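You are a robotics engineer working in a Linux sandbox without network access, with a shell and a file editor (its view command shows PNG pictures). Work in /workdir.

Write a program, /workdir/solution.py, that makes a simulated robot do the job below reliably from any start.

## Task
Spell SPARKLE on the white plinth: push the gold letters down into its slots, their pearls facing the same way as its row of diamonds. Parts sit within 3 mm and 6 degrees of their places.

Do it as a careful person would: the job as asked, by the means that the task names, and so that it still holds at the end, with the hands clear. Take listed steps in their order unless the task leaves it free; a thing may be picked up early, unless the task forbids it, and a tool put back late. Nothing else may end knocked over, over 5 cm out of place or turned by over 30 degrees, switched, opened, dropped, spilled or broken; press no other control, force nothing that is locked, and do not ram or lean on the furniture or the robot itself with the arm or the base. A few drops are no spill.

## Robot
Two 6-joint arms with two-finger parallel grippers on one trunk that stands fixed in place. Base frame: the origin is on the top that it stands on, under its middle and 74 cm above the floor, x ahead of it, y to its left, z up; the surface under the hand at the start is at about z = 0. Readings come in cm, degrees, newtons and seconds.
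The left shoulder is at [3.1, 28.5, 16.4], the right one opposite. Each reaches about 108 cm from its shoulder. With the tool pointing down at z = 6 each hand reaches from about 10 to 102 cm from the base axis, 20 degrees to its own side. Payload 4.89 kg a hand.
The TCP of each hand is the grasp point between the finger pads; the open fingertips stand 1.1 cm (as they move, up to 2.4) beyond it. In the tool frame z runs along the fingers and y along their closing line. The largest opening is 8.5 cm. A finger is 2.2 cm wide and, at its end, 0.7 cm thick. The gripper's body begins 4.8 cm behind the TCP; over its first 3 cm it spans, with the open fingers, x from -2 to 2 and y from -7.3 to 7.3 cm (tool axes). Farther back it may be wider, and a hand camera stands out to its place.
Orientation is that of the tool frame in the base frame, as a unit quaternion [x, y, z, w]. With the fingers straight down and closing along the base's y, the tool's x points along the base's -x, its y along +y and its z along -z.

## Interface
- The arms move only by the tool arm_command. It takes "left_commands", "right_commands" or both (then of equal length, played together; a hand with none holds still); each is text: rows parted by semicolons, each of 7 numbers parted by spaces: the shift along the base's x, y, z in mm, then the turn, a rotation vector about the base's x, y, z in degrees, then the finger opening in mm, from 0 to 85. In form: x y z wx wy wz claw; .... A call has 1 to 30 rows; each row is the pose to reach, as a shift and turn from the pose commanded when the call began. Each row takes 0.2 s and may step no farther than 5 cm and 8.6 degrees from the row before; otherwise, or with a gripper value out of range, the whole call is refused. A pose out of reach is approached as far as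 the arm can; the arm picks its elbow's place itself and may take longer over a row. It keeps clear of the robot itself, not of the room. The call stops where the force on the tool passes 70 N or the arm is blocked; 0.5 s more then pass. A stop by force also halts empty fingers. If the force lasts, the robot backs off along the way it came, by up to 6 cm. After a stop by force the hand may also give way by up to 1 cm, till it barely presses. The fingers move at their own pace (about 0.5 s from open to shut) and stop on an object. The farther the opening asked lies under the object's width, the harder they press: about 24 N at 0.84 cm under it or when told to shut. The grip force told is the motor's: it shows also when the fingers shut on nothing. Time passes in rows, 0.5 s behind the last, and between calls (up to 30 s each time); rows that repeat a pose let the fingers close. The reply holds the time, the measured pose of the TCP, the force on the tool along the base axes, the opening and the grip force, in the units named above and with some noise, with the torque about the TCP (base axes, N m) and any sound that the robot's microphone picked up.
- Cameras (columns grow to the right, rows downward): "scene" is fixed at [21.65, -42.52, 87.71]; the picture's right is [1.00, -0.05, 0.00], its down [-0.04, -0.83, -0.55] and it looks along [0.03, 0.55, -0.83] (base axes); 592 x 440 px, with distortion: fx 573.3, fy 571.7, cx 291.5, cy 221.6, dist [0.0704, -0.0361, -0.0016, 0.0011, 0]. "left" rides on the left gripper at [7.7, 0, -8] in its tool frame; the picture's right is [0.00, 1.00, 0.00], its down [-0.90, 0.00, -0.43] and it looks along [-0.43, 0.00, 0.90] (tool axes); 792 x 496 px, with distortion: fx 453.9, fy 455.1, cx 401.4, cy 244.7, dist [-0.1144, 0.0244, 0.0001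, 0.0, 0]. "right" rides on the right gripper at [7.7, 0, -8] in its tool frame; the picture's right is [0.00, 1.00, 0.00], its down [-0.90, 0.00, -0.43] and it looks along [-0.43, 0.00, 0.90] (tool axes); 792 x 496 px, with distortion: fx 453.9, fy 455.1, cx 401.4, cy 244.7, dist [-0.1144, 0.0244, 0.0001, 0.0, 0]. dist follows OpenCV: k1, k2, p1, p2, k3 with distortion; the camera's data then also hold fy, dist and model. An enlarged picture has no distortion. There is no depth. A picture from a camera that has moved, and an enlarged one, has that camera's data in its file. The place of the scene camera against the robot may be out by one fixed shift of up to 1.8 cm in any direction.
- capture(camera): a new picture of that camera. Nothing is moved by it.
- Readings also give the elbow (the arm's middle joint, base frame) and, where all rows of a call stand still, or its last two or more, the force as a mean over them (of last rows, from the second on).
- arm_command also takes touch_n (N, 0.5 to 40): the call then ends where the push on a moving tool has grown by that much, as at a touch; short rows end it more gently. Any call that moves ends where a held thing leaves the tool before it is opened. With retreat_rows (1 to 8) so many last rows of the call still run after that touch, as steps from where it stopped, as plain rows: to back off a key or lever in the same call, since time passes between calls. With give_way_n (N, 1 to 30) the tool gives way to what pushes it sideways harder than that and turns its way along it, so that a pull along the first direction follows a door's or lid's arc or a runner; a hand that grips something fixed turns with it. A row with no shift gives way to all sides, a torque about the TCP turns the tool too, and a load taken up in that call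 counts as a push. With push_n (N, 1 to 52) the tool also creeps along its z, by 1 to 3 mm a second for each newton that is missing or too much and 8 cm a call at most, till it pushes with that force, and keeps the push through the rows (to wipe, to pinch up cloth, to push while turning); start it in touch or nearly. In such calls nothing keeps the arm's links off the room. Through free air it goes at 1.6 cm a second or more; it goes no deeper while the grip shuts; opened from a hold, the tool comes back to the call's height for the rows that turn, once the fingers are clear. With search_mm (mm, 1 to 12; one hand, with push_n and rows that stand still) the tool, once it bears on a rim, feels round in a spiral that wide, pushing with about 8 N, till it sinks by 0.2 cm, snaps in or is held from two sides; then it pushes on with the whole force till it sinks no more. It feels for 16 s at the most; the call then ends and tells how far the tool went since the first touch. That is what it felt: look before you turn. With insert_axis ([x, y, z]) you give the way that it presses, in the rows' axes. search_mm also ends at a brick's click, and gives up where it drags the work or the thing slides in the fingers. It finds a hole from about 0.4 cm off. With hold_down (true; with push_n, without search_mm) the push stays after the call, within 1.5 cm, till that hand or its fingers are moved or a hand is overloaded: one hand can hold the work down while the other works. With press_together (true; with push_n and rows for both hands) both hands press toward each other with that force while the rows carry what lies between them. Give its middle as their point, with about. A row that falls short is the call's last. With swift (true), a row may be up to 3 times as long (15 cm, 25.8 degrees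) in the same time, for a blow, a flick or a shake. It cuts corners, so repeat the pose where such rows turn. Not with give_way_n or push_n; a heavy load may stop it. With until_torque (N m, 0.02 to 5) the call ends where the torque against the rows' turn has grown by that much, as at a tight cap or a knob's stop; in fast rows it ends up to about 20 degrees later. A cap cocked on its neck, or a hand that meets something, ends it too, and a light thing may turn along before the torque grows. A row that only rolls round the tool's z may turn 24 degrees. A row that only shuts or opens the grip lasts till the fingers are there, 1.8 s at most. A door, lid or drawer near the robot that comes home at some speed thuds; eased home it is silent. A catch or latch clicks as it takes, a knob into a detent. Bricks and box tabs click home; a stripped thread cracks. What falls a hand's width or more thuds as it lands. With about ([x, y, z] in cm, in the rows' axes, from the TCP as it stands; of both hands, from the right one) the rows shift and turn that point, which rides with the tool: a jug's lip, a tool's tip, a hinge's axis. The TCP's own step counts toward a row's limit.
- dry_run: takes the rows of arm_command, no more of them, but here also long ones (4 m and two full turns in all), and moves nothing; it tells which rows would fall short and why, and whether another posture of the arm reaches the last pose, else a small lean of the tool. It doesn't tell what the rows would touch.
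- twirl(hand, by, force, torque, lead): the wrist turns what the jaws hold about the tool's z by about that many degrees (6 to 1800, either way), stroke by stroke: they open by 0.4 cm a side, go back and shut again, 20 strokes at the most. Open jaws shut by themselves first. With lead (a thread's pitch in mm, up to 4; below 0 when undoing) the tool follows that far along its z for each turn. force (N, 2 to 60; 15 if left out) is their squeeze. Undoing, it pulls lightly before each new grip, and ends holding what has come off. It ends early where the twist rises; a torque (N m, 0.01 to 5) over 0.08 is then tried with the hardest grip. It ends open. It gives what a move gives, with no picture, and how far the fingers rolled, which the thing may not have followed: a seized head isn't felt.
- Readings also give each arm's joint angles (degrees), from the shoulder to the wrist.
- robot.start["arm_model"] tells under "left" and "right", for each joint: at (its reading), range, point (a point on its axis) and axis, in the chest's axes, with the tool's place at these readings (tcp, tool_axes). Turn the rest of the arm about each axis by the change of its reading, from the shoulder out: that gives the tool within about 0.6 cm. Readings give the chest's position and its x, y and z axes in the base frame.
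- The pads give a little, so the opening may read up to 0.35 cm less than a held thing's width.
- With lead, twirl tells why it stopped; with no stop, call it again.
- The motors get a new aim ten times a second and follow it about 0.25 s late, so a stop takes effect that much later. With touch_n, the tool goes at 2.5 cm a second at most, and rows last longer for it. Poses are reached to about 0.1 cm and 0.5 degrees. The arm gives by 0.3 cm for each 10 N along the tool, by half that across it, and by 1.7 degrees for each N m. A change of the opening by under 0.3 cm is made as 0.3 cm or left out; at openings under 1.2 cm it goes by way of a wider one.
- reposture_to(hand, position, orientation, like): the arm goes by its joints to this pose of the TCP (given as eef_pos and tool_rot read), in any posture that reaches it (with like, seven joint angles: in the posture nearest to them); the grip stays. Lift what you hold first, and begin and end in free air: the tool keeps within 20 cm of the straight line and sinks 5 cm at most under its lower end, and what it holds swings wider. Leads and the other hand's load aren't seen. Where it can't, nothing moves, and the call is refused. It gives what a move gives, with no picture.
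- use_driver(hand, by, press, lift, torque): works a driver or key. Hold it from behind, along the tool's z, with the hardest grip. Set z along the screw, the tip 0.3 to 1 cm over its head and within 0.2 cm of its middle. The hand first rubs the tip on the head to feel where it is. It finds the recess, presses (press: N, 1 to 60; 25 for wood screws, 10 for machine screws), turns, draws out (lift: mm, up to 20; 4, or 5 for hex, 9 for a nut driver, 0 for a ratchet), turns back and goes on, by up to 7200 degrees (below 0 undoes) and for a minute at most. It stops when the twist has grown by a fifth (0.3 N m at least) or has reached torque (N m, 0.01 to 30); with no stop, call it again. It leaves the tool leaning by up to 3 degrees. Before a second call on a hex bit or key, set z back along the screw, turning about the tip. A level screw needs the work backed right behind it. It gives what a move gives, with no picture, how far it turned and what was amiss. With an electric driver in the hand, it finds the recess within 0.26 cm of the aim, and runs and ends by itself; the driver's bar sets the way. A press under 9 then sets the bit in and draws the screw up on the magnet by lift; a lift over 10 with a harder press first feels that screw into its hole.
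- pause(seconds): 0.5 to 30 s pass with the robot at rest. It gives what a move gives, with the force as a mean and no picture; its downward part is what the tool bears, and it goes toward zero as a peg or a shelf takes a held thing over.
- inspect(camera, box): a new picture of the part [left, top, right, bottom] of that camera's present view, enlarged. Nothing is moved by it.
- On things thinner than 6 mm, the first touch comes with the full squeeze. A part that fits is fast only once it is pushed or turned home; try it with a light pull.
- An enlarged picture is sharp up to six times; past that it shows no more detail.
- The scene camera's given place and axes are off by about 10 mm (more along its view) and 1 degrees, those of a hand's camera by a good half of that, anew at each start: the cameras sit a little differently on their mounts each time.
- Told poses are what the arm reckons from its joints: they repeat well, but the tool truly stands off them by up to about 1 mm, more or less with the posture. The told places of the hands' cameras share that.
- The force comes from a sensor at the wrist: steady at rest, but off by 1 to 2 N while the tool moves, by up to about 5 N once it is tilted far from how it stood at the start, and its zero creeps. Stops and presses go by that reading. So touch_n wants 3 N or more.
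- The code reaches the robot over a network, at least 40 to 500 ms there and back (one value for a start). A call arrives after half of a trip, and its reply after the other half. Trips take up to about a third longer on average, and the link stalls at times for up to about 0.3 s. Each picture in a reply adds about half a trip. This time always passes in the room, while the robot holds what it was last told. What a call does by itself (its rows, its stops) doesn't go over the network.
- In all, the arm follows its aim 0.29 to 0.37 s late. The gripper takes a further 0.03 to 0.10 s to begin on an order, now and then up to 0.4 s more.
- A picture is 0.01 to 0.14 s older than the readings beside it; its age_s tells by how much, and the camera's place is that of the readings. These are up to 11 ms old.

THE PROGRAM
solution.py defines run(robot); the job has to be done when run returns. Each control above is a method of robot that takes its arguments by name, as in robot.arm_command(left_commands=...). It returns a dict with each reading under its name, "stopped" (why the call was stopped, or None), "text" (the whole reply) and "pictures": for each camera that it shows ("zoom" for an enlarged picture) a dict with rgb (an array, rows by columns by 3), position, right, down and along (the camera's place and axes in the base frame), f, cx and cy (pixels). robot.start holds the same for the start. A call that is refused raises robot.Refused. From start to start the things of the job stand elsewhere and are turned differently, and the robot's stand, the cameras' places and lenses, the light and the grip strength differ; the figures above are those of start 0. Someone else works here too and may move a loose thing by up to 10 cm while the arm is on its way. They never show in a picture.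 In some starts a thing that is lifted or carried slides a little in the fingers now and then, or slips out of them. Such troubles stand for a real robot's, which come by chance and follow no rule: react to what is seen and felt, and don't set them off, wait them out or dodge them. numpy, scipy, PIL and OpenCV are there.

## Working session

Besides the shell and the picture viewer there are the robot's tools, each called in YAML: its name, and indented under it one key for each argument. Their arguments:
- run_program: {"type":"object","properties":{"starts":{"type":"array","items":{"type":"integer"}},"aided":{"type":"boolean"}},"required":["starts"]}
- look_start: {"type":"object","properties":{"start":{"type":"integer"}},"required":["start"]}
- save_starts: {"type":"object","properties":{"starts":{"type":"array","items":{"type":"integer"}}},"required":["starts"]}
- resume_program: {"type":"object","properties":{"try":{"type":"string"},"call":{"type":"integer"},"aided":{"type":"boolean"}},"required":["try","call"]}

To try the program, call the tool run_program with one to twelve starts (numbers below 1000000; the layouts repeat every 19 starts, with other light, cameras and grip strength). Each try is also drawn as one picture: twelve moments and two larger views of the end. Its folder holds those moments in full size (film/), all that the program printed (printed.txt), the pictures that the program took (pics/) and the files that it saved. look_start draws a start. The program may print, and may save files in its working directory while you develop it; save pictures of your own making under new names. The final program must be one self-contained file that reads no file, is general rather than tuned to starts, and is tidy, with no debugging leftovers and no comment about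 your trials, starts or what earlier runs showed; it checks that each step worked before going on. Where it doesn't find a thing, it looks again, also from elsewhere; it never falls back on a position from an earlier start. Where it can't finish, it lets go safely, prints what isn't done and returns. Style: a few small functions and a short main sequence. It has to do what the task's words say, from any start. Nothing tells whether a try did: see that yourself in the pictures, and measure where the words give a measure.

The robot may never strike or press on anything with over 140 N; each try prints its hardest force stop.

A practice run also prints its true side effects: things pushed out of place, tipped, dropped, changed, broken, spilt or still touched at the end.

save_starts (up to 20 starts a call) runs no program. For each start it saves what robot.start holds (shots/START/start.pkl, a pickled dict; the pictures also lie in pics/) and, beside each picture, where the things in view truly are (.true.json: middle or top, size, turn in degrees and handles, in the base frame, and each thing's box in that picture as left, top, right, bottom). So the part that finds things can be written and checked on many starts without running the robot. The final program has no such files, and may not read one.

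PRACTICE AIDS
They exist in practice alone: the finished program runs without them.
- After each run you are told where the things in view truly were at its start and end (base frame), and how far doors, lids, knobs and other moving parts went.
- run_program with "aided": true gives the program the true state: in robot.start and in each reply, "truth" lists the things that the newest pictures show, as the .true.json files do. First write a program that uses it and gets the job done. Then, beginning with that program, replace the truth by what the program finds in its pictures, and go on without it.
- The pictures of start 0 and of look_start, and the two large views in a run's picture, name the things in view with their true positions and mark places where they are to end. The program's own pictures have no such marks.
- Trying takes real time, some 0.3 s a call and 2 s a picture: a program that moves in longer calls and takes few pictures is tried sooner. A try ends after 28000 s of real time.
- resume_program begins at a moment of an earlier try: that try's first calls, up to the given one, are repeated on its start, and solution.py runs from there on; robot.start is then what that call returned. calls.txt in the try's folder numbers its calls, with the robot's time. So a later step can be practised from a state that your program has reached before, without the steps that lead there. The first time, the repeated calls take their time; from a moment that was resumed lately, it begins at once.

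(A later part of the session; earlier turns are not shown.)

```bash
cd /workdir; cat src/f_fit.py src/g_find.py
```

```text
# ---------------------------------------------------------------- fitting shapes to pictures

FREE, ON_TABLE = (3, 3, 3, 30, 30, 30), (3, 3, 1e-4, 1e-4, 1e-4, 30)
Fit = namedtuple("Fit", "frame share matched")  # a pose, and the share and number of edge points found there


def silhouette(view, letter, frame):
    mask = np.zeros(view.rgb.shape[:2], np.uint8)
    hulls = letter_hulls(letter)
    corners = np.round(16 * view.pixels(place(frame, np.vstack(hulls)))).astype(np.int32)
    for piece in np.split(corners, np.cumsum([len(hull) for hull in hulls])[:-1]):
        cv2.fillConvexPoly(mask, cv2.convexHull(piece), 1, shift=4)
    return mask


def visible_edges(view, name, frame, boxes):
    """The points of a thing's edges that stand out in a view, and their two normals."""
    local = letter_edges(name) if name in STROKES else block_edges(name.split()[0])
    points, first, second = place(frame, local[:, 0]), local[:, 1] @ frame[:3, :3].T, local[:, 2] @ frame[:3, :3].T
    keep = dot(first, view.eye - points) * dot(second, view.eye - points) < 0
    if name == "plinth":
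        keep[:] = True
    elif name not in STROKES:
        points, keep[:] = points - SIZES["stand"][2] * Z * ~keep[:, None], True
    keep[keep] = view.sees(points[keep], boxes)
    return points[keep], first[keep], second[keep]


def edge_response(view, name, line):
    """How much each place on short lines across the edges looks like the thing's edge."""
    def fall(image, span):
        values = sample(image, line)
        return ndimage.gaussian_filter1d(-values, span, axis=1, order=1, mode="nearest") * 5 * span

    if name not in STROKES:
        return fall(view.light, 1.5) * (1 if name == "plinth" else -1) / 60
    change = np.maximum(fall(view.warmth, 1.5), 0) + .5 * np.abs(fall(view.light, 1.5))
    return np.minimum(change / 30, 2) * np.clip(np.max([fall(view.gold, 4), fall(view.tint, 4) / .3, fall(view.glare, 3)], 0), 0, 1)


def find_edges(view, name, frame, reach, boxes=()):
    """Edge points, how their image moves across the edge as they shift, how far off it is, and trust."""
    points, first, second = visible_edges(view, name, frame, boxes)
    centre = view.pixels(points)
    slope = np.stack([view.pixels(points + .01 * axis) - centre for axis in (X, Y, Z)], -1) / .01
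    across = unit(dot(slope, np.cross(first, second)[:, None]))[:, ::-1] * [1, -1]
    outward = first + second if name in STROKES else first
    across *= np.sign(dot(across, dot(slope, outward[:, None])))[:, None]
    if name in STROKES:
        keep = sample(silhouette(view, name, frame), centre + 2 * across) == 0
        points, centre, slope, across = points[keep], centre[keep], slope[keep], across[keep]
    reach = max(reach * view.scale(frame[:3, 3]), 2.5)
    offsets = np.arange(-reach - 3, reach + 3, .5)
    line = centre[:, None] + offsets[:, None] * across[:, None]
    response = edge_response(view, name, line) * np.exp(-.7 * (offsets / reach)**2) * (np.abs(offsets) <= reach)
    best = response.argmax(1)[:, None] if len(points) else np.zeros((0, 1), int)
    near = np.clip(response - .7 * np.take_along_axis(response, best, 1), 0, None)
    near *= np.abs(np.arange(len(offsets)) - best) <= 4
    trust = np.clip(np.take_along_axis(response, best, 1)[:, 0] / .5, 0, 1)
    lit = (trust > .3) | (sample(view.light, line).max(1) > 70)
    found = points, dot(np.swapaxes(slope, 1, 2), across[:, None]), near @ offsets / (near.sum(1) + 1e-9), trust
    return [part[lit] for part in found]


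def robust_step(rows, misses, trust, spread):
    """The step that best explains the misses, outliers apart; spread is its prior's size."""
    step, scale = np.zeros(len(spread)), 1.5 * np.median(np.abs(misses[trust > .3]).tolist() + [1]) + .5
    for _ in range(6):
        weight = trust / (1 + ((misses - rows @ step) / scale)**2)
        step = np.linalg.solve(rows.T @ (rows * weight[:, None]) + np.diag(8 / np.square(spread)), rows.T @ (misses * weight))
        scale = max(.7 * scale, .7)
    return step


def motion_rows(points, gradient, pivot):
    return np.c_[gradient, np.radians(np.cross(points - pivot, gradient))]


def moved_about(frame, step, pivot):
    return pose(pivot) @ nudge(step) @ pose(-pivot) @ frame


def all_but(things, *names):
    return {name: frame for name, frame in things.items() if name not in names}


def boxes_but(things, *names):
    return [box_of(name, frame) for name, frame in all_but(things, *names).items()]


def fit(views, name, frame, reaches, spread=FREE, boxes=(), axes=np.eye(3), riders=()):
    """Move a thing's pose onto its edges, and those of the letters that ride in it, in the views.

    Each reach is how far edges are looked for in one round. The spread tells how freely the
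    thing may shift along and turn about the axes. The boxes are what may hide it."""
    axes = np.kron(np.eye(2), axes)
    for reach in reaches:
        parts, pivot = {name: frame} | {letter: frame @ SEATS[letter] for letter in riders}, box_of(name, frame)[0][:3, 3]
        found = [find_edges(view, part, at, reach, [*boxes, *boxes_but(parts, part)]) for view in views for part, at in parts.items()]
        points, gradient, misses, trust = map(np.concatenate, zip(*found))
        rows = np.c_[motion_rows(points, gradient, pivot) @ axes, np.ones(len(points))]
        step = robust_step(rows, misses, trust, np.r_[spread, .5])
        frame = moved_about(frame, axes @ step[:6], pivot)
    matched = trust @ (np.abs(misses - rows @ step) < .7 + .05 * length(gradient))
    return Fit(frame, matched / (len(trust) + 8), matched)


# ---------------------------------------------------------------- finding the plinth and the stands

GRAIN = .4
TABLE = np.stack(np.meshgrid(np.arange(-3, 66, GRAIN), np.arange(-50, 83, GRAIN), [0.], indexing="ij"), -1)[:, :, 0]
STANDS = ("stand 1", "stand 2", "stand 3")
DIAMOND_PITCH = 1.5
CALIBRATION = [(-10, Z, X, 24), (0, Z - 1.4 * Y, X, 26), (8, Z - .8 * Y, -X, 34),  # aim along the plinth, side, roll, distance
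               (10, Z, Y, 24), (0, Z + 1.4 * Y, -X, 26), (-8, Z + .8 * Y, X, 34)]


def plan_view(views, kind):
    """Over the table, at the height of a block's top: above 0 where it is as bright or dark as that top."""
    total, count = np.zeros((2,) + TABLE.shape[:2], np.float32)
    for view in views:
        pixels = view.pixels(TABLE + SIZES[kind][2] * Z)
        seen, light = sample(view.free, pixels) > .99, np.log(sample(view.light, pixels) + 10)
        if seen.any():
            contrast = np.clip(light - np.median(light[seen]), -.9, .6)
            total += seen * (contrast - .15 if kind == "plinth" else -contrast - .3)
            count += seen
    return total / np.maximum(count, 1)


def match_block(plan, kind):
    """How well a block's top matches a plan view at best, and at which pose."""
    long, wide, high = np.array(SIZES[kind]) / [2, 2, 1]
    grid = np.stack(np.meshgrid(*[np.arange(-52, 53) * GRAIN] * 2, [0.], indexing="ij"), -1)[:, :, 0]
    best = -np.inf, None
    for yaw in range(0, 180, 3):
        x, y, _ = np.moveaxis(np.abs(grid @ turn(yaw * Z)), -1, 0)
        beyond = np.maximum(x - long, y - wide)
        inner, ring = beyond < 0, (beyond > 0) & (beyond < 1.6)
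        pattern = inner / inner.sum() - ring / ring.sum()
        if kind == "plinth":
            slots = (y < .5) & (np.abs(x[..., None] - SLOTS).min(-1) < 1.1)
            pattern += .3 * (inner / inner.sum() - slots / slots.sum())
        score = cv2.filter2D(plan, -1, pattern.astype(np.float32), borderType=cv2.BORDER_CONSTANT)
        at = np.unravel_index(score.argmax(), score.shape)
        if score[at] > best[0]:
            best = score[at], pose(TABLE[at] + high * Z, turn(yaw * Z))
    return best


def find_stands(cell, views):
    plan, stands = plan_view(views, "stand"), {}
    for name in STANDS:
        score, frame = match_block(plan, "stand")
        frame, share, _ = fit(views, name, frame, (1, .6, .3), ON_TABLE, boxes_but(cell.things, *STANDS))
        plan[length(TABLE - frame[:3, 3]) < 11] = -.3
        if score + share > .8:
            stands[name] = frame
    cell.things = all_but(cell.things, *STANDS) | stands


def seated(cell):
    """The letters that are known to stand in their slots."""
    misses = {name: mismatch(cell.things[name], cell.slot(name)) for name in WORD if name in cell.things}
    return [name for name, (distance, angle) in misses.items() if distance < .3 and angle < 6]


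def move_plinth(cell, frame):
    """Note a new pose of the plinth, with the letters in it. Its front stays the side that it was."""
    yaw = heading(frame)
    if "plinth" in cell.things and frame[:3, 0] @ cell.things["plinth"][:3, 0] < 0:
        yaw += 180
    letters = seated(cell)
    cell.things["plinth"] = pose([*frame[:2, 3], SIZES["plinth"][2]], turn(yaw * Z))
    cell.things.update({letter: cell.slot(letter) for letter in letters})


def fit_plinth(cell, view, starts, spread=ON_TABLE):
    """The plinth's pose in a view, near one of the given ones; None unless its edges, its ends too, are there."""
    riders, best = seated(cell), Fit(None, .55, 0)
    boxes = boxes_but(cell.things, "plinth", *riders) + [box_of(cell.held[hand][0], cell.load(hand)) for hand in cell.held]
    for start in starts:
        found = fit([view], "plinth", start, (1, .6, .3, .15, .1), spread, boxes, riders=riders)
        letters = [box_of(name, found.frame @ SEATS[name]) for name in riders]
        points, _, misses, trust = find_edges(view, "plinth", found.frame, .3, boxes + letters)
        ends = (trust * (np.abs(misses) < 2))[np.abs(place(inverse(found.frame), points)[:, 0]) > 17.9]
        if found.share > best.share + .02 and ends.sum() > .35 * (len(ends) - 3):
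            best = found
    return best.frame


def spot_plinth(cell, view, spread=ON_TABLE):
    """The plinth's pose, wherever it is in a view, or None."""
    known, matched = cell.things["plinth"], match_block(plan_view([view], "plinth"), "plinth")[1]
    if matched[:3, 0] @ known[:3, 0] < 0:
        matched = matched @ ABOUT_FACE
    return fit_plinth(cell, view, [known] + [matched @ pose(shift * X) for shift in (0, -5, 5, -10, 10)], spread)


def relocate_plinth(cell, guess):
    for side in (Z, Z + .6 * X, Z - .6 * Y, Z + .6 * Y):
        view = look(cell, cell.free_hands(), guess[:3, 3], 40, towards(side))
        frame = spot_plinth(cell, view) if view else None
        if frame is not None:
            return move_plinth(cell, frame)
    raise Trouble("the plinth was not found")


def solve_mount(views, frames):
    """The camera's true place on its hand, the plinth's pose and the pixels that stay unexplained."""
    found = [find_edges(view, "plinth", frame, .1) for view, frame in zip(views, frames)]
    x, y, _ = np.mean([frame[:3, 3] for frame in frames], 0)
    mount, plinth = np.eye(4), pose([x, y, SIZES["plinth"][2]], turn(heading(frames[0]) * Z))
    for _ in range(5):
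        rows, misses = [], []
        for view, frame, (points, gradient, miss, _) in zip(views, frames, found):
            camera = view.told @ mount
            now = place(plinth @ inverse(frame), points)
            local, slope = place(inverse(camera), now), gradient @ view.camera[:3, :3]
            local *= place(inverse(view.camera), points)[:, 2:] / local[:, 2:]
            misses.append(miss - dot(slope, local - place(inverse(view.camera), points)))
            rows.append(np.c_[motion_rows(now, slope @ camera[:3, :3].T, plinth[:3, 3]),
                              -motion_rows(local, slope, 0), np.ones(len(now))])
        rows, misses, trust = np.vstack(rows), np.concatenate(misses), np.concatenate([f[3] for f in found])
        step = robust_step(rows, misses, trust, np.r_[ON_TABLE, 2, 2, 2, 2, 2, 2, .5])
        plinth, mount = moved_about(plinth, step, plinth[:3, 3]), mount @ nudge(step[6:])
    return mount, plinth, np.percentile(np.abs(misses - rows @ step)[trust > .5], 90)


def calibrate(cell, hand):
    """Learn how a camera sits on its hand from a round of views in which the plinth stood still."""
    views, frames = [], []
    for along, side, roll, distance in 3 * CALIBRATION:
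        plinth = cell.things["plinth"]
        view = look(cell, [hand], place(plinth, [along * X])[0], distance, towards(plinth[:3, :3] @ side),
                    plinth[:3, :3] @ roll * (.4 if plinth[0, 0] > 0 else -.4))
        frame = spot_plinth(cell, view, FREE) if view else None
        if frame is None:
            continue
        views, frames = (views + [view])[-len(CALIBRATION):], (frames + [frame])[-len(CALIBRATION):]
        move_plinth(cell, frame)
        if len(views) == len(CALIBRATION):
            mount, plinth, miss = solve_mount(views, frames)
            if miss < 1.5:
                cell.mount[hand] = mount
                move_plinth(cell, plinth)
                return
    raise Trouble(f"the {hand} camera found no steady plinth")


def diamond_evidence(view, plinth, side, boxes):
    """Above 0 if this long side of the plinth is silvery and repeats at the diamonds' pitch, below 0 if it is plain."""
    x, z = np.meshgrid(np.arange(-16.5, 16.5, .05), np.arange(-2.35, -.6, .05))
    points = place(plinth, np.stack([x, 0 * x + side * SIZES["plinth"][1] / 2, z], -1))
    seen = view.sees(points[::11].reshape(-1, 3), boxes).reshape(-1, x.shape[1]).all(0)
    if seen.sum() * .05 < 4 * DIAMOND_PITCH:
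        return 0
    light, warmth = sample(view.light, view.pixels(points)) + 10, sample(view.warmth, view.pixels(points))
    ripple = np.clip(np.log(light / ndimage.gaussian_filter1d(light, 6)), -.08, .08) * ndimage.minimum_filter1d(seen, 30)

    def power(waves):
        return (np.abs(ripple @ np.exp(2j * np.pi * np.outer(x[0], waves) / DIAMOND_PITCH))**2).mean(1) + 1e-9

    rhythm = np.median(np.log(power([1, 2, 3, 4]) / power([1.3, 1.5, 1.7, 2.3, 2.5, 2.7, 3.3, 3.5, 3.7]))) - 1.7
    return rhythm + np.clip(1 - 25 * np.median((warmth / light)[:, seen]), -1.5, 1.5)


def find_front(cell):
    """Turn the plinth's frame so that its diamonds face the way of a letter's pearls."""
    evidence = 0
    for count, (along, side) in enumerate(product((0, -9, 9, 0), (-1, 1))):
        plinth = cell.things["plinth"]
        view = look(cell, cell.free_hands(), place(plinth, [(along, 3.5 * side, -1.4)])[0], 24,
                    towards(side * plinth[:3, 1] + .8 * Z))
        plinth = spot_plinth(cell, view) if view else None
        if plinth is not None:
            move_plinth(cell, plinth)
            evidence -= side * diamond_evidence(view, plinth, side, boxes_but(cell.things, "plinth"))
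        if count and abs(evidence) > 2.5:
            cell.things["plinth"] = cell.things["plinth"] @ (ABOUT_FACE if evidence < 0 else np.eye(4))
            cell.front_known = True
            return
    raise Trouble("the diamonds were not seen")
```

```bash
cd /workdir; cat src/h_letters.py src/i_grips.py
```

```text
# ---------------------------------------------------------------- finding the letters

ATTITUDES = Rotation.random(3000, random_state=0).as_matrix()


def blocks(things):
    return [box_of(name, frame) for name, frame in things.items() if name not in STROKES]


def gold_at(views, points, things, unseen=0):
    """How surely each point is gold in all the views that show it."""
    total, count = np.zeros((2, len(points)))
    for view in views:
        pixels = view.pixels(points)
        seen = (sample(view.free, pixels) > .99) & ~hidden(view.eye, points, blocks(things))
        total, count = total + seen * sample(view.gold, pixels), count + seen
    return np.where(count > 1, 1 - (count - total) / np.sqrt(count + 1e-9), unseen)


def unexplained(points, things, margin):
    """Whether points lie clear of all known letters."""
    gaps = [letter_gap(name, place(inverse(frame), points)) for name, frame in things.items() if name in STROKES]
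    return np.min(gaps + [np.full(len(points), np.inf)], 0) > margin


def fresh_gold(views, points, things):
    """Whether points lie clear of the known letters and show as gold beside them in two views or more."""
    count = 0
    for view in views:
        known = sum((silhouette(view, name, things[name]) for name in things.keys() & STROKES.keys()), 0 * view.free)
        count += sample(view.gold * (cv2.dilate(known, disc(3)) == 0), view.pixels(points)) > .5
    return (count > 1) & unexplained(points, things, 1.3)


def settle(core, rotations, centres, pull):
    """One step of many poses of a set of points, each point drawn by the pull where it is."""
    arms = core @ np.swapaxes(rotations, 1, 2)
    pulls = pull(arms + centres[:, None])
    torque = np.cross(core, pulls @ rotations).sum(1)
    twist = torque @ inverse(dot(core, core).sum() * np.eye(3) - core.T @ core)
    return rotations @ turn(np.degrees(1.6 * twist)), centres + 1.6 * pulls.mean(1), dot(pulls, pulls).mean(1)


def guess_letters(views, spot, things):
    """Letters and poses that fill the gold round a spot, best first."""
    step = .25
    grid = np.stack(np.meshgrid(*[np.arange(-28, 29) * step] * 3, indexing="ij"), -1) + spot
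    points = grid.reshape(-1, 3)
    solid = ((gold_at(views, points, things) > .6) & (points[:, 2] > 0)).reshape(grid.shape[:3])
    body = grid[solid & (length(grid - spot) < 6)]
    body = body[unexplained(body, things, .6)]
    if len(body) < 100:
        return []
    depth = step * (ndimage.distance_transform_edt(~solid) - ndimage.distance_transform_edt(solid)) + .45
    slope = unit(np.stack(np.gradient(ndimage.gaussian_filter(depth, 1)), -1))
    pulls = (-np.clip(depth, 0, 1.5)[..., None] * slope).reshape(-1, 3)

    def pull(at):
        return pulls[np.clip(((at - points[0]) / step + .5).astype(int), 0, 56) @ [57 * 57, 57, 1]]

    body = body[np.linspace(0, len(body) - 1, 120).astype(int)]
    near = cdist(body, body) < np.linspace(3, 7, 6).repeat(20).reshape(6, 20).T.reshape(-1, 1)
    seeds, guesses = near @ body / near.sum(1)[:, None], []
    for letter in STROKES:
        middle = letter_core(letter).mean(0)
        rotations, centres = ATTITUDES, np.resize(seeds, (len(ATTITUDES), 3))
        for rounds, keep in ((4, 500), (8, 60), (20, 60)):
            for _ in range(rounds):
                rotations, centres, strain = settle(letter_core(letter) - middle, rotations, centres, pull)
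            cover = np.exp(-2 * letter_gap(letter, (body - centres[:, None]) @ rotations + middle)).mean(1)
            scores = cover * np.exp(-6 * strain)
            best = np.argsort(-scores)[:keep]
            rotations, centres, scores = rotations[best], centres[best], scores[best]
        for k, frame in enumerate(pose(centres, rotations) @ pose(-middle)):
            if k == 0 or (dot(rotations[:k], rotations[k]).sum(1) < 2.9).all():
                guesses.append((scores[k], letter, frame))
    return sorted(guesses, key=lambda guess: -guess[0])


def pearl_evidence(views, letter, frame, boxes):
    """Above 0 if the views show pearls on the letter's front and none on its back."""
    evidence = 0
    for view in views:
        facing = unit(view.eye - frame[:3, 3]) @ frame[:3, 1]
        lines = [upright(spaced(a, b, .07), .55 * np.sign(facing)) for a, b in segments(letter)]
        points = place(frame, np.vstack([line[line[:, 2] > .8] for line in lines]))
        light, seen = np.log(sample(view.light, view.pixels(points)) + 10), view.sees(points, boxes)
        if abs(facing) > .3 and seen.sum() > 30:
            ripple = np.median(np.abs(ndimage.gaussian_filter1d(light, 1) - ndimage.gaussian_filter1d(light, 4))[seen])
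            evidence -= facing * np.clip(np.log(ripple / .013 + 1e-9), -1.5, 1.5)
    return evidence


def rate(views, letter, frame, things):
    """Fit a letter; gives a score from its edges and from the gold that it explains, the share of edges and the pose."""
    boxes = boxes_but(things)
    frame, share, _ = fit(views, letter, frame, (.5, .3, .15, .1), FREE, boxes)
    area = 0
    for view in views:
        mask = silhouette(view, letter, frame) * view.free
        for name in things.keys() & STROKES.keys():
            mask[silhouette(view, name, things[name]) > 0] = 0
        area += (mask * (2 * view.gold - 1)).sum() / view.scale(frame[:3, 3])**2 / len(views)
    return share + area / 25 + .05 * np.tanh(pearl_evidence(views, letter, frame, boxes)), share, letter, frame


def laid_flat(frame):
    """The nearest pose in which a letter lies on its face or its back on the table."""
    back = np.copysign(1, frame[2, 1]) * Z
    up = unit(np.cross(frame[:3, 0], back) + frame[:3, 2] * (X + Y))
    return pose([*place(frame, [2.4 * Z])[0, :2], .68], np.array([np.cross(back, up), back, up]).T) @ pose(-2.4 * Z)


def recognise(views, spot, things, former):
    """The likeliest letter at a spot, its pose and whether it is beyond doubt; None if there is none.

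    A letter that was also the former verdict needs less of a lead over the other letters."""
    guesses = [guess[1:] for guess in guess_letters(views, spot, things)[:6]]
    guesses += [(letter, laid_flat(frame)) for letter, frame in guesses if abs(frame[2, 1]) > .6]
    rated = [rate(views, letter, frame, things) for letter, frame in guesses]
    if not rated:
        return None
    frame = max(rated, key=lambda item: item[0])[3]
    rated += [rate(views, letter, start, things) for letter in STROKES for start in (frame, frame @ ABOUT_FACE)]
    rated.sort(key=lambda item: -item[0])
    score, share, letter, frame = rated[0]
    rival = max(points - .03 * (name != letter == former) for points, _, name, at in rated
                if name != letter or letter in WORD and mismatch(at, frame)[1] > 30)
    alone = unexplained(place(frame, letter_core(letter)), all_but(things, letter), .2)
    return (letter, frame, share > .75 and score > rival + .05) if alone.mean() > .7 else None


def examine(cell, spot, views):
    """Take close views of a spot, adding to those at hand, until its letter is known; False if that fails."""
    letter, normal = None, 0 * Y
    for _ in range(7):
        around = spot + 3.5 * np.vstack([np.eye(3), -X, -Y])
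        near = [view for view in views if length(view.eye - spot) < 43 and view.sees(around).sum() > 3][-4:]
        if len(near) > 2:
            found = recognise(near, spot, cell.things, letter)
            if found is None:
                return False
            letter, frame, sure = found
            if sure:
                cell.things[letter] = frame
                return True
            normal = frame[:3, 1]
        taken = np.reshape([unit(view.eye - spot) for view in near], (-1, 3))

        def dislike(sides):
            height = np.abs(sides[:, 2] - (.75 if near else 1))
            return 3 * height + 3 * np.maximum(sides @ taken.T - .6, 0).sum(1) - 2 * np.abs(sides @ normal)

        views += filter(None, [look(cell, cell.free_hands(), spot, 25, dislike)])
    return False


def find_letters(cell, views):
    """Forget the letters that the views do not show, and examine the gold that no letter explains."""
    for letter in cell.things.keys() & STROKES.keys():
        if (gold_at(views, place(cell.things[letter], letter_core(letter)), cell.things, unseen=1) > .3).mean() < .6:
            del cell.things[letter]
    points = np.vstack([TABLE[16:-10, 12:-12].reshape(-1, 3) + z * Z for z in np.arange(.7, 8, 1.4)])
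    points, close_views = points[gold_at(views, points, cell.things) > .5], []
    for _ in range(14):
        rest = points[fresh_gold(views, points, cell.things)][:4000]
        crowds = cdist(rest, rest) < 3
        if crowds.sum(1).max(initial=0) < 10 or cell.things.keys() | {held[0] for held in cell.held.values()} >= STROKES.keys():
            break
        spot = rest[crowds[crowds.sum(1).argmax()]].mean(0)
        if not examine(cell, spot, close_views):
            points = points[length(points - spot) > 4]


def survey(cell):
    """Look over the whole table and note where everything is."""
    first = cell.dice.uniform(0, 180) if cell.mount else 0
    views = [look(cell, cell.free_hands(), np.array([32, y, 0]), 48, towards(bearing(azimuth, 72)))
             for k, y in enumerate((-20, 0, 22, 44, 62)) for azimuth in (first + 180 * k, first + 180 * (k + 1))]
    views = list(filter(None, views))
    guess = match_block(plan_view(views, "plinth"), "plinth")[1]
    (relocate_plinth if len(cell.mount) == len(HANDS) else move_plinth)(cell, guess)
    for hand in HANDS:
        if hand not in cell.mount:
            calibrate(cell, hand)
    for view in views:
        view.camera = view.told @ cell.mount[view.hand]
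    find_stands(cell, views)
    if not cell.front_known:
        find_front(cell)
    find_letters(cell, views)
    cell.unsure = False


# ---------------------------------------------------------------- choosing grips
# A grip is the tool's pose in the letter's frame, with the width between the pads.

HANDOVER_COST, EASY = 1.0, 2.3
OPEN_TABLE = np.array([42, 15, 0])
LEANS = [(0, 1.1, 0), (0, .5, .12), (20, .7, .2), (35, .3, .3), (50, 0, .45)]  # lean, place of the pads' corner, cost


def face_grips(letter):
    """Grips on a letter's front and back, from any side, each with its width and a cost."""
    strokes, tip = upright(np.vstack([spaced(a, b, .3) for a, b in segments(letter)])), fingertip(1.2)
    bar = upright(spaced(np.array([-2.2, .2]), np.array([2.2, .2]), .3))
    for angle, x, z in product(range(0, 360, 15), np.arange(-2.1, 2.2, .7), np.arange(.5, 5.6, .7)):
        grip = pose((x, -.1, z), turn(angle * Y)) @ pose(-tip * Z)
        points, foot = place(inverse(grip), strokes)[:, ::2], place(inverse(grip), bar)[:, ::2]
        held = points[(np.abs(points - [0, tip - 1.8]) < [.95, 1.65]).all(1)]
        if len(held) > 3 and min(points[:, 1].min() - .5, foot[:, 1].min() - 1.4) > -4.2:
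            on_bar = (np.abs(foot - [0, tip - 1.9]) < [1.5, 2.3]).all(1).any()
            middle = held.mean(0)
            cost = .9 / np.sqrt(len(held)) + .2 / length(held.std(0)) + .15 * abs(middle[0]) + .05 * abs(middle[1] - 1)
            yield grip, 1.2 + .15 * on_bar, cost + .2 * on_bar - .3


def edge_grips(letter):
    """Grips on two opposite edges of a letter, from its front or its back."""
    rim = np.vstack([border(outline, .25) for outline, _ in prisms(letter)])
    points, normals = upright(rim[letter_gap(letter, upright(rim[:, 0] + .2 * rim[:, 1])) > .12]).swapaxes(0, 1)
    flat = ((normals @ normals.T > .999) & (cdist(points, points) < .7)).sum(1) > 2
    apart = points[:, None] - points
    square = np.minimum(dot(unit(apart), normals[:, None]), -dot(unit(apart), normals))
    for i, j in np.argwhere((square > .985) & (length(apart) > .8) & (length(apart) < 7.25)):
        width, across, middle = length(apart[i, j]), unit(apart[i, j]), (points[i] + points[j]) / 2
        cost = 0 if abs(width - 4.4) < .02 and middle[2] < .5 else .15 if flat[i] and flat[j] else .45
        cost += 12 * (1 - square[i, j]) + .03 * length(middle - 2.5 * Z) + .3 * (width > 6.5)
        for side, depth, (lean, aside, extra) in product((Y, -Y), (.45, .25), LEANS):
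            corner = pose(middle, np.array([np.cross(across, side), across, side]).T) @ pose((aside, 0, depth), turn(-lean * Y))
            grip = corner @ pose((-1.1, 0, -fingertip(width)))
            if thing_gap(letter, np.eye(4), hands_at(grip, [width + .15, width + PLAY])).min() > 0:
                yield grip, width, cost + extra + .45 - depth


@cache
def grips_of(letter):
    """Arrays of grips, widths and costs: the best of each group of like grips, both ways round."""
    best = {}
    for grip, width, cost in sorted([*face_grips(letter), *edge_grips(letter)], key=lambda item: item[2]):
        group = np.r_[grip[:3, 3] * [.8, 5, .8], 8 * grip[:3, 2], 2 * np.abs(grip[:3, 1]), width]
        best.setdefault(tuple(np.round(group)), (grip, width, cost))
    grips, widths, costs = map(np.array, zip(*best.values()))
    return np.concatenate([grips, grips @ ABOUT_FACE]), np.tile(widths, 2), np.tile(costs, 2)


def on_faces(grips):
    return np.abs(grips[..., 1, 1]) > .9


def lifted(frame, tools, gripper):
    """Tool poses raised until both the gripper and its letter, now at that frame, are clear of the clutter."""
    rise = CLUTTER + 1 - (place(frame, LETTER_BALLS[:, :3])[:, 2] - LETTER_BALLS[:, 3]).min()
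    return raised(pose(rise * Z) @ tools, gripper)


def reach_costs(cell, hand, letter, frame, grips, widths):
    """How awkward it is to take a letter from a pose, or to leave it there, with each grip."""
    costs, tools = np.full(len(grips), np.inf), frame @ grips
    some = np.flatnonzero((tools[:, 2, 2] < -.3) & np.isfinite(joints_for(hand, tools)[:, 0]))
    if not len(some):
        return costs
    tools, wide, shut = tools[some], hands_at(np.eye(4), widths[some] + PLAY), hands_at(np.eye(4), widths[some])
    others = {name: at for name, at in cell.things.items() if name != letter and length(at[:3, 3] - frame[:3, 3]) < 40}
    empty = np.array([tools, backed(tools, 2), backed(tools, 4.5), backed(tools), raised(backed(tools), wide)])
    loaded = np.array([tools, pose(3 * Z) @ tools, lifted(frame, tools, shut)])
    gap = np.minimum(things_gap(others | {letter: frame}, moved_balls(empty, wide)).min(0),
                     things_gap(others, moved_balls(loaded, shut)).min(0))
    joints = joints_for(hand, np.concatenate([empty[[4, 3, 0]], loaded[1:]]))
    keep = (gap > .1) & (room_gap(moved_balls(tools, shut), 0) > .12) & (np.abs(np.diff(joints, axis=0)).max((0, 2)) < 45)
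    keep &= drum_gap(hand, joints[..., 0].min(0), [frame, *map(cell.slot, seated(cell))]) > 0
    some, gap, joints, wide = some[keep], gap[keep], joints[:, keep], wide[keep]
    if len(some):
        room = np.min([clearance(hand, posture, wide, floor) for posture, floor in zip(joints, (CLUTTER, -9, -9, -9, CLUTTER - 1))], 0)
        limits = np.minimum(joints - JOINT_LOW, JOINT_HIGH - joints).min((0, 2))
        penalty = 1.5 * np.maximum(.55 - gap, 0) + np.maximum(.8 - room, 0) + np.maximum(.3 - limits / 40, 0)
        penalty += 3 * np.maximum(-drum_gap(hand, joints[..., 0].min(0), letter_poses(cell)), 0)
        costs[some] = np.where(room > 0, penalty + .4 * (1 + tools[keep, 2, 2]) + .05 * effort(HOME[hand], joints[0]), np.inf)
    return costs


def insert_costs(cell, hand, letter, grips, widths):
    costs, some = np.full(len(grips), np.inf), on_faces(grips) & (grips[:, 2, 2] < -.65)
    costs[some] = reach_costs(cell, hand, letter, cell.slot(letter), grips[some], widths[some]) + 1 + grips[some, 2, 2]
    return costs


def onward_costs(cell, hand, letter, grips, widths):
    """The cost of getting from each of a hand's grips into the slot, by way of the other hand if need be."""
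    theirs, their_widths, costs = grips_of(letter)
    back_again = np.where(on_faces(theirs), 2 * HANDOVER_COST, np.inf)
    costs = costs + HANDOVER_COST + np.minimum(insert_costs(cell, OTHER[hand], letter, theirs, their_widths), back_again)
    best = np.minimum(insert_costs(cell, hand, letter, grips, widths), 6 * HANDOVER_COST)
    mine, order = hands_at(grips, widths + PLAY / 2), np.argsort(costs)
    for k in np.r_[order[:50], order[50::7]]:
        some = best > costs[k]
        if some.any():
            gap = ball_gap(mine[some], hands_at(theirs[k], [their_widths[k] + PLAY / 2])[0])
            best[some] = np.minimum(best[some], np.where(gap > .6, costs[k] + .4 * np.maximum(1.3 - gap, 0), np.inf))
    return best


def plan_pick(cell, letter):
    """The cost, the hand, the grip and its width for the best way to pick up a letter."""
    frame, (grips, widths, costs) = cell.things[letter], grips_of(letter)
    rising = [moved_balls(pose(rise * Z) @ frame, np.insert(letter_core(letter), 3, .3, axis=1)) for rise in (.8, 1.6, 3, 5)]
    covered = things_gap(all_but(cell.things, letter), np.vstack(rising)) < 0
    plans = [(np.inf, None, None, None)]
    for hand in HANDS:
        total = shuffled(cell, costs + reach_costs(cell, hand, letter, frame, grips, widths)) + 2 * covered
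        some = np.argsort(total)[:min(200, np.isfinite(total).sum())]
        if len(some):
            total = total[some] + onward_costs(cell, hand, letter, grips[some], widths[some])
            plans.append((total.min(), hand, grips[some[total.argmin()]], widths[some[total.argmin()]]))
    return min(plans, key=lambda plan: plan[0])


def plan_drag(cell, hand, letter):
    """The cost, the hand and its first and last pose for the best way to draw a letter into the open by its top."""
    frame, fingers, others = cell.things[letter], hand_balls(PLAY / 2), all_but(cell.things, letter)
    body = moved_balls(frame, np.insert(letter_core(letter), 3, .3, axis=1))
    top = body[np.argmax(3 * body[:, 2] - length(body - body.mean(0))), :3] + STROKE * Z
    tools = pose(0 * X, np.tile(ATTITUDES[ATTITUDES[:, 2, 2] < -.75], (30, 1, 1)))
    balls = moved_balls(tools, fingers)
    tools[:, :3, 3] = top + fingers[0, 3] * Z - balls[np.arange(len(tools)), balls[..., 2].argmin(1), :3]
    pulls = bearing(cell.dice.uniform(0, 360, len(tools)), 0) * cell.dice.uniform(4, 18, (len(tools), 1))
    shifts = pose(np.linspace(0 * pulls, pulls, 9))
    paths = np.array([raised(tools, fingers), *(shifts @ tools), raised(shifts[-1] @ tools, fingers)])
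    joints, swept = usable_joints(cell, hand, paths), moved_balls(shifts, body)
    gaps = np.min([things_gap(others, swept), ball_gap(swept, np.vstack([POST, *FOOT.values()]))], 0)
    costs = .1 * length(top + pulls - OPEN_TABLE) - np.minimum(gaps[-1], 8) - gaps[1:].min(0).clip(max=2) + 6 * tools[:, 2, 2]
    costs = shuffled(cell, np.where((gaps.min(0) > min(gaps[0, 0] - .05, .8)) & (gaps[-1] > gaps[0]), costs, np.nan))
    plans = [(np.inf, hand, None, None)]
    for k in np.argsort(costs)[:np.isfinite(costs).sum()]:
        if (len(plans) < 9 and np.abs(np.diff(joints[:, k], axis=0)).max() < 45
                and clearance(hand, joints[:, k], fingers, -9).min() > .5 and things_gap(others, moved_balls(paths[:, k], fingers)).min() > .3):
            after = replace(cell, things=others | {letter: shifts[-1, k] @ frame})
            plans.append((min(plan_pick(after, letter)[0], 9) + .2 * costs[k], hand, paths[1, k], paths[-2, k]))
    return min(plans, key=lambda plan: plan[0])


def find_meeting(cell, giver, grip, width):
    """A pose of the held letter at which the other hand can take it with this grip, or None."""
    taker, hold = OTHER[giver], cell.held[giver][1]
    frames = pose(cell.dice.uniform((30, -10, 17), (52, 35, 27), (4 * len(ATTITUDES), 3)), np.tile(ATTITUDES, (4, 1, 1)))
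    mine = usable_joints(cell, giver, frames @ np.array([hold, backed(hold)])[:, None])
    theirs = usable_joints(cell, taker, frames @ np.array([grip, backed(grip)])[:, None])
    costs = .3 * effort(cell.joints(giver), mine).mean(0) + .3 * effort(HOME[taker], theirs).mean(0) + .03 * frames[:, 2, 3]
    costs += 2 * np.maximum(frames[:, 2] @ hold[:, 2], frames[:, 2] @ grip[:, 2])
    some = np.argsort(costs)[:min(150, np.isfinite(costs).sum())]
    for k in some:
        if np.abs(np.diff(mine[:, k], axis=0)).max() < 30 and np.abs(np.diff(theirs[:, k], axis=0)).max() < 30:
            gaps = [clearance(giver, mine[:, k], gripper_balls(cell, giver), others=link_balls(taker, theirs[0, k])),
                    clearance(taker, theirs[:, k], hand_balls(round(width + PLAY, 1)), others=link_balls(giver, mine[0, k]))]
            if np.min(gaps) > 1.5:
                return frames[k]
    return None


def plan_handover(cell, giver):
    """The other hand's grip on the held letter, its width, and where the letter is to be for that."""
    (letter, hold), opening = cell.held[giver], cell.opening(giver)
    grips, widths, costs = (part[on_faces(grips_of(letter)[0])] for part in grips_of(letter))
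    mine = np.vstack([*hands_at(hold, [opening]), *hands_at(np.array([backed(hold, back) for back in (0, 2, 4)]), [opening + PLAY] * 3)])
    gap = np.min([ball_gap(hands_at(backed(grips, back), widths + play), mine)
                  for back, play in ((0, 0), (0, PLAY), (2, PLAY), (4, PLAY))], 0)
    grips, widths, costs, gap = (part[gap > .3] for part in (grips, widths, costs, gap))
    if len(grips):
        costs = costs + onward_costs(cell, OTHER[giver], letter, grips, widths) + .6 * np.maximum(1 - gap, 0)
    for k in np.argsort(shuffled(cell, costs))[:12]:
        frame = find_meeting(cell, giver, grips[k], widths[k])
        if frame is not None:
            return grips[k], widths[k], frame
    raise Trouble(f"the hands cannot pass {letter}")
```

```bash
cd /workdir; cat src/j_do.py
```

```text
# ---------------------------------------------------------------- the steps

IN_HAND = (1, .3, 1, 3, 10, 3)


def measure_hold(cell, hand, views):
    """Note how a letter lies in the fingers; it may have slid or turned between them."""
    (letter, grip), tool, best = cell.held[hand], cell.tool(hand), Fit(None, 0, -1)
    for drop, angle in product((0, 1), (0, -12, 12, -25, 25, -45, 45)):
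        start = pose(-drop * Z) @ tool @ pose(1.5 * Z, turn(angle * Y)) @ pose(-1.5 * Z) @ inverse(grip)
        found = fit(views, letter, start, (.8, .5, .3, .15, .1, .1), IN_HAND, boxes_but(cell.things), tool[:3, :3])
        if found.matched * found.share > 1.3 * best.matched * best.share - 1e-9 and found.matched > best.matched:
            best = found
        if best.share > .75:
            break
    if best.share < .45:
        raise Trouble(f"{letter} is not seen in the {hand} hand")
    cell.held[hand] = letter, inverse(best.frame) @ tool


def close_on(cell, hand, letter, width):
    set_claw(cell, hand, 0)
    if abs(cell.opening(hand) - width) > .45:
        cell.unsure = True
        raise Trouble(f"the {hand} hand did not get a proper grip on {letter}")


def claim(cell, hand, letter):
    """A last look at a letter that is about to be moved: its pose, now no longer among the things."""
    frame = cell.things.pop(letter)
    view = take_view(cell, hand, frame[:3, 3])
    seen, share, _ = fit([view], letter, frame, (.5, .3, .15, .1), (.3, .3, 1e-4, 1e-4, 1e-4, 3), boxes_but(cell.things))
    if share < .4 or mismatch(seen, frame)[0] > .5:
        cell.unsure = True
        raise Trouble(f"{letter} is not where it was")
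    return seen


def pick(cell, letter, hand, grip, width):
    frame, cell.claw[hand] = cell.things[letter], min(width + PLAY, 8.5)
    tool, gripper = frame @ grip, gripper_balls(cell, hand)
    travel(cell, hand, raised(backed(tool), gripper), then=[tool, lifted(frame, tool, gripper)])
    feel(cell, hand, backed(tool))
    frame = claim(cell, hand, letter)
    slide(cell, hand, backed(frame @ grip))
    feel(cell, hand, frame @ grip)
    close_on(cell, hand, letter, width)
    cell.held[hand] = letter, inverse(frame) @ cell.tool(hand)
    feel(cell, hand, pose(2 * Z) @ cell.tool(hand), 15)
    withdraw(cell, hand)
    if not on_faces(grip):
        measure_hold(cell, hand, [take_view(cell, hand, cell.tool(hand)[:3, 3])])


def drag(cell, letter):
    """Draw a letter into the open under the fingertips, if there is a way to."""
    cost, hand, start, end = min((plan_drag(cell, hand, letter) for hand in HANDS), key=lambda plan: plan[0])
    if cost < np.inf:
        cell.claw[hand] = PLAY / 2
        travel(cell, hand, raised(start, gripper_balls(cell, hand)), then=[start, end])
        claim(cell, hand, letter)
        feel(cell, hand, pose(Z) @ start)
        if not slide(cell, hand, pose(-.7 * Z) @ start, .15, touch_n=4):
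            slide(cell, hand, end @ inverse(start) @ cell.tool(hand), .4, push_n=4)
        slide(cell, hand, raised(cell.tool(hand), gripper_balls(cell, hand)))


def loose_letters(cell):
    return [letter for letter in WORD if letter in cell.things and letter not in seated(cell)]


def bars_arm(cell, letter):
    """Whether a letter, once seated, keeps the left arm from swinging out to the table's left."""
    return drum_gap("left", PANS[0], [cell.slot(letter)]) < 0


def left_behind(cell):
    """The loose letters that a barred left arm could not get."""
    return [letter for letter in loose_letters(cell) if cell.things[letter][1, 3] > 28]


def fetch(cell):
    """Pick up the first letter that is easy to get, or else the least hard one. Those that will bar the arm go last."""
    plans, left = {}, left_behind(cell)
    ready = [letter for letter in loose_letters(cell) if letter in left or not (left and bars_arm(cell, letter))]
    delay = {letter: 10 * bars_arm(cell, letter) for letter in ready}
    for letter in sorted(delay, key=delay.get):
        cost, *plan = plan_pick(cell, letter)
        plans[letter] = cost + delay[letter] - min(delay.values()), *plan
        if plans[letter][0] < EASY:
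            break
    letter = min(plans, key=lambda letter: plans[letter][0], default=None)
    if letter and plans[letter][0] < np.inf:
        return pick(cell, letter, *plans[letter][1:])
    cell.unsure = True
    if letter:
        drag(cell, cell.dice.choice(list(plans)))
    raise Trouble("no letter lay within the fingers' reach")


def hand_over(cell, giver):
    taker, (letter, hold) = OTHER[giver], cell.held[giver]
    grip, width, frame = plan_handover(cell, giver)
    travel(cell, giver, frame @ hold)
    cell.claw[taker] = width + PLAY
    travel(cell, taker, backed(frame @ grip), shoo=False)
    measure_hold(cell, giver, [take_view(cell, hand, frame[:3, 3]) for hand in HANDS])
    distance, angle = mismatch(cell.load(giver), frame)
    if distance > .6 or angle > 7:
        raise Trouble(f"{letter} has shifted in the {giver} hand")
    frame = cell.load(giver)
    slide(cell, taker, backed(frame @ grip))
    feel(cell, taker, frame @ grip)
    close_on(cell, taker, letter, width)
    cell.held = {taker: (letter, inverse(frame) @ cell.tool(taker))}
    withdraw(cell, giver)


def sight_slot(cell, hand, watched):
    """Measure the plinth and, if the other camera watches, the held letter in the same pictures. So the arms' errors drop out."""
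    letter, frame, known = cell.held[hand][0], cell.load(hand), cell.things["plinth"]
    views = [take_view(cell, camera, frame[:3, 3]) for camera in [OTHER[hand]] * watched + [hand]]
    plinth = fit_plinth(cell, views[0], [known])
    if plinth is None:
        cell.unsure = True
        raise Trouble("the plinth is not where it was")
    if watched:
        boxes = boxes_but(cell.things, "plinth") + [box_of(letter, frame)]
        own = max((fit(views[1:], "plinth", start, (.5, .3, .15, .1), (.3, .3, 1e-4, 1e-4, 1e-4, .3), boxes)
                   for start in (known, plinth)), key=lambda found: found.matched)
        if own.share > .4:
            views[0].camera, plinth = own.frame @ inverse(plinth) @ views[0].camera, own.frame
        else:
            del views[1]
    move_plinth(cell, plinth)
    if watched:
        measure_hold(cell, hand, views)


def over_slot(cell, hand, height):
    letter, grip = cell.held[hand]
    return pose(height * Z) @ cell.slot(letter) @ grip


def insertable(cell, hand):
    letter, grip = cell.held[hand]
    return np.isfinite(insert_costs(cell, hand, letter, grip[None], np.array([cell.opening(hand)]))[0])


def hover(cell, hand, slot):
    tool = slot @ cell.held[hand][1]
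    travel(cell, hand, raised(tool, gripper_balls(cell, hand)), then=[tool])


def watch(cell, hand, slot):
    """Hold the letter above a slot and aim the other camera at its front or back; False if there is no room for that."""
    front, back = (towards(side * slot[:3, 1] + .7 * Z) for side in (-1, 1))
    with suppress(NoWay):
        hover(cell, hand, slot)
        return bool(look(cell, [OTHER[hand]], slot[:3, 3] + 5 * Z, 28, lambda sides: np.minimum(front(sides), back(sides)), shoo=False))
    return False


def insert(cell, hand):
    letter = cell.held[hand][0]
    watched = watch(cell, hand, cell.slot(letter))
    if not watched:
        others = sorted((cell.slot(name) for name in WORD[::2] if name != letter), key=lambda slot: length(slot[:3, 3] - OPEN_TABLE))
        if any(watch(cell, hand, slot) for slot in others):
            sight_slot(cell, hand, True)
        hover(cell, hand, cell.slot(letter))
    sight_slot(cell, hand, watched)
    if not insertable(cell, hand):
        raise Trouble(f"{letter} has turned in the {hand} hand")
    slide(cell, hand, raised(over_slot(cell, hand, 0), gripper_balls(cell, hand)))
    feel(cell, hand, over_slot(cell, hand, 2.2))
    for attempt in range(4):
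        sight_slot(cell, hand, watched)
        aside = pose(cell.dice.normal(size=3) * (X + Y) * .1 * (attempt > 1))
        feel(cell, hand, aside @ over_slot(cell, hand, 1.8))
        slide(cell, hand, aside @ over_slot(cell, hand, -.6), .15, touch_n=8)
        sight_slot(cell, hand, watched)
        distance, angle = mismatch(cell.load(hand), cell.slot(letter))
        if distance < .25 and angle < 4:
            cell.things[letter], cell.held = cell.slot(letter), {}
            return withdraw(cell, hand)
        slide(cell, hand, pose((2.2 - (cell.load(hand) - cell.slot(letter))[2, 3]) * Z) @ cell.tool(hand), .5)
    raise Trouble(f"{letter} does not go into its slot")


def put_down(cell, hand):
    """Lower the held letter onto a free part of the table and let go."""
    spots = cell.dice.uniform((35, -10, 3), (55, 22, 3), (200, 3))
    spot = spots[np.minimum(things_gap(cell.things, np.insert(spots, 3, 0, axis=1)[:, None]), 12).argmax()]
    tool = pose(spot, np.diag([-1, 1, -1]))
    travel(cell, hand, raised(tool, gripper_balls(cell, hand)))
    slide(cell, hand, pose(-2 * Z) @ tool, .3, touch_n=4)
    cell.held, cell.unsure, cell.setbacks = {}, True, cell.setbacks + 1
    withdraw(cell, hand)


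def side_views(cell, target, distance):
    """Views of a part of the plinth from its front and its back, their cameras placed by the plinth itself."""
    plinth = cell.things["plinth"]
    views = [look(cell, HANDS, target + 2 * Z, distance, towards(side * plinth[:3, 1] + Z)) for side in (-1, 1)]
    for view in filter(None, views):
        seen = fit_plinth(cell, view, [plinth])
        if seen is not None:
            view.camera = plinth @ inverse(seen) @ view.camera
            yield view


def in_slot(cell, letter, views):
    slot = cell.slot(letter)
    if not views:
        return False
    frame, share, _ = fit(views, letter, slot, (.3, .15, .1), IN_HAND, boxes_but(cell.things, letter), slot[:3, :3])
    distance, angle = mismatch(frame, slot)
    return share > .5 and distance < .3 and angle < 6


def check_word(cell):
    """Look at the plinth from both sides, and closer at a doubtful letter, to see that all stand in their slots."""
    views = list(side_views(cell, cell.things["plinth"][:3, 3], 38))
    if not views:
        cell.unsure = True
        raise Trouble("the plinth is not where it was")
    for letter in WORD:
        if not (in_slot(cell, letter, views) or in_slot(cell, letter, list(side_views(cell, cell.slot(letter)[:3, 3], 28)))):
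            del cell.things[letter]
            cell.unsure = True
    if cell.unsure:
        raise Trouble("not every letter stands in its slot")


def clear_hands(cell):
    """Take each hand out of the clutter and away from the other one."""
    for hand in cell.free_hands() + list(cell.held):
        gripper, other = (moved_balls(cell.tool(h), gripper_balls(cell, h)) for h in (hand, OTHER[hand]))
        if room_gap(gripper, CLUTTER) < 0 or ball_gap(gripper, other) < 1:
            withdraw(cell, hand)


def advance(cell, stuck):
    """Take the next step; True once the word stands complete."""
    clear_hands(cell)
    holder = next(iter(cell.held), None)
    if holder and (stuck or bars_arm(cell, cell.held[holder][0]) and left_behind(cell)):
        put_down(cell, holder)
    elif cell.unsure:
        survey(cell)
    elif holder:
        (insert if insertable(cell, holder) else hand_over)(cell, holder)
    elif len(seated(cell)) < len(WORD):
        fetch(cell)
    else:
        check_word(cell)
        return True
    return False


def leave(cell):
    clear_hands(cell)
    for hand in list(cell.held):
        put_down(cell, hand)
    for hand in HANDS:
        make_way(cell, hand)


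def run(robot):
    cell, done, steps_in_hand = Cell(robot, robot.start), False, 0
    while not done and cell.setbacks < 25:
        try:
            done = advance(cell, stuck=steps_in_hand > 7)
        except (Trouble, robot.Refused) as trouble:
            print("Setback:", trouble)
            cell.setbacks += 1
        steps_in_hand = steps_in_hand + 1 if cell.held else 0
    try:
        leave(cell)
    except (Trouble, robot.Refused) as trouble:
        print("Could not park the arms:", trouble)
    print(f"{WORD} stands complete." if done else f"Not done: {[letter for letter in WORD if letter not in seated(cell)]}")
```

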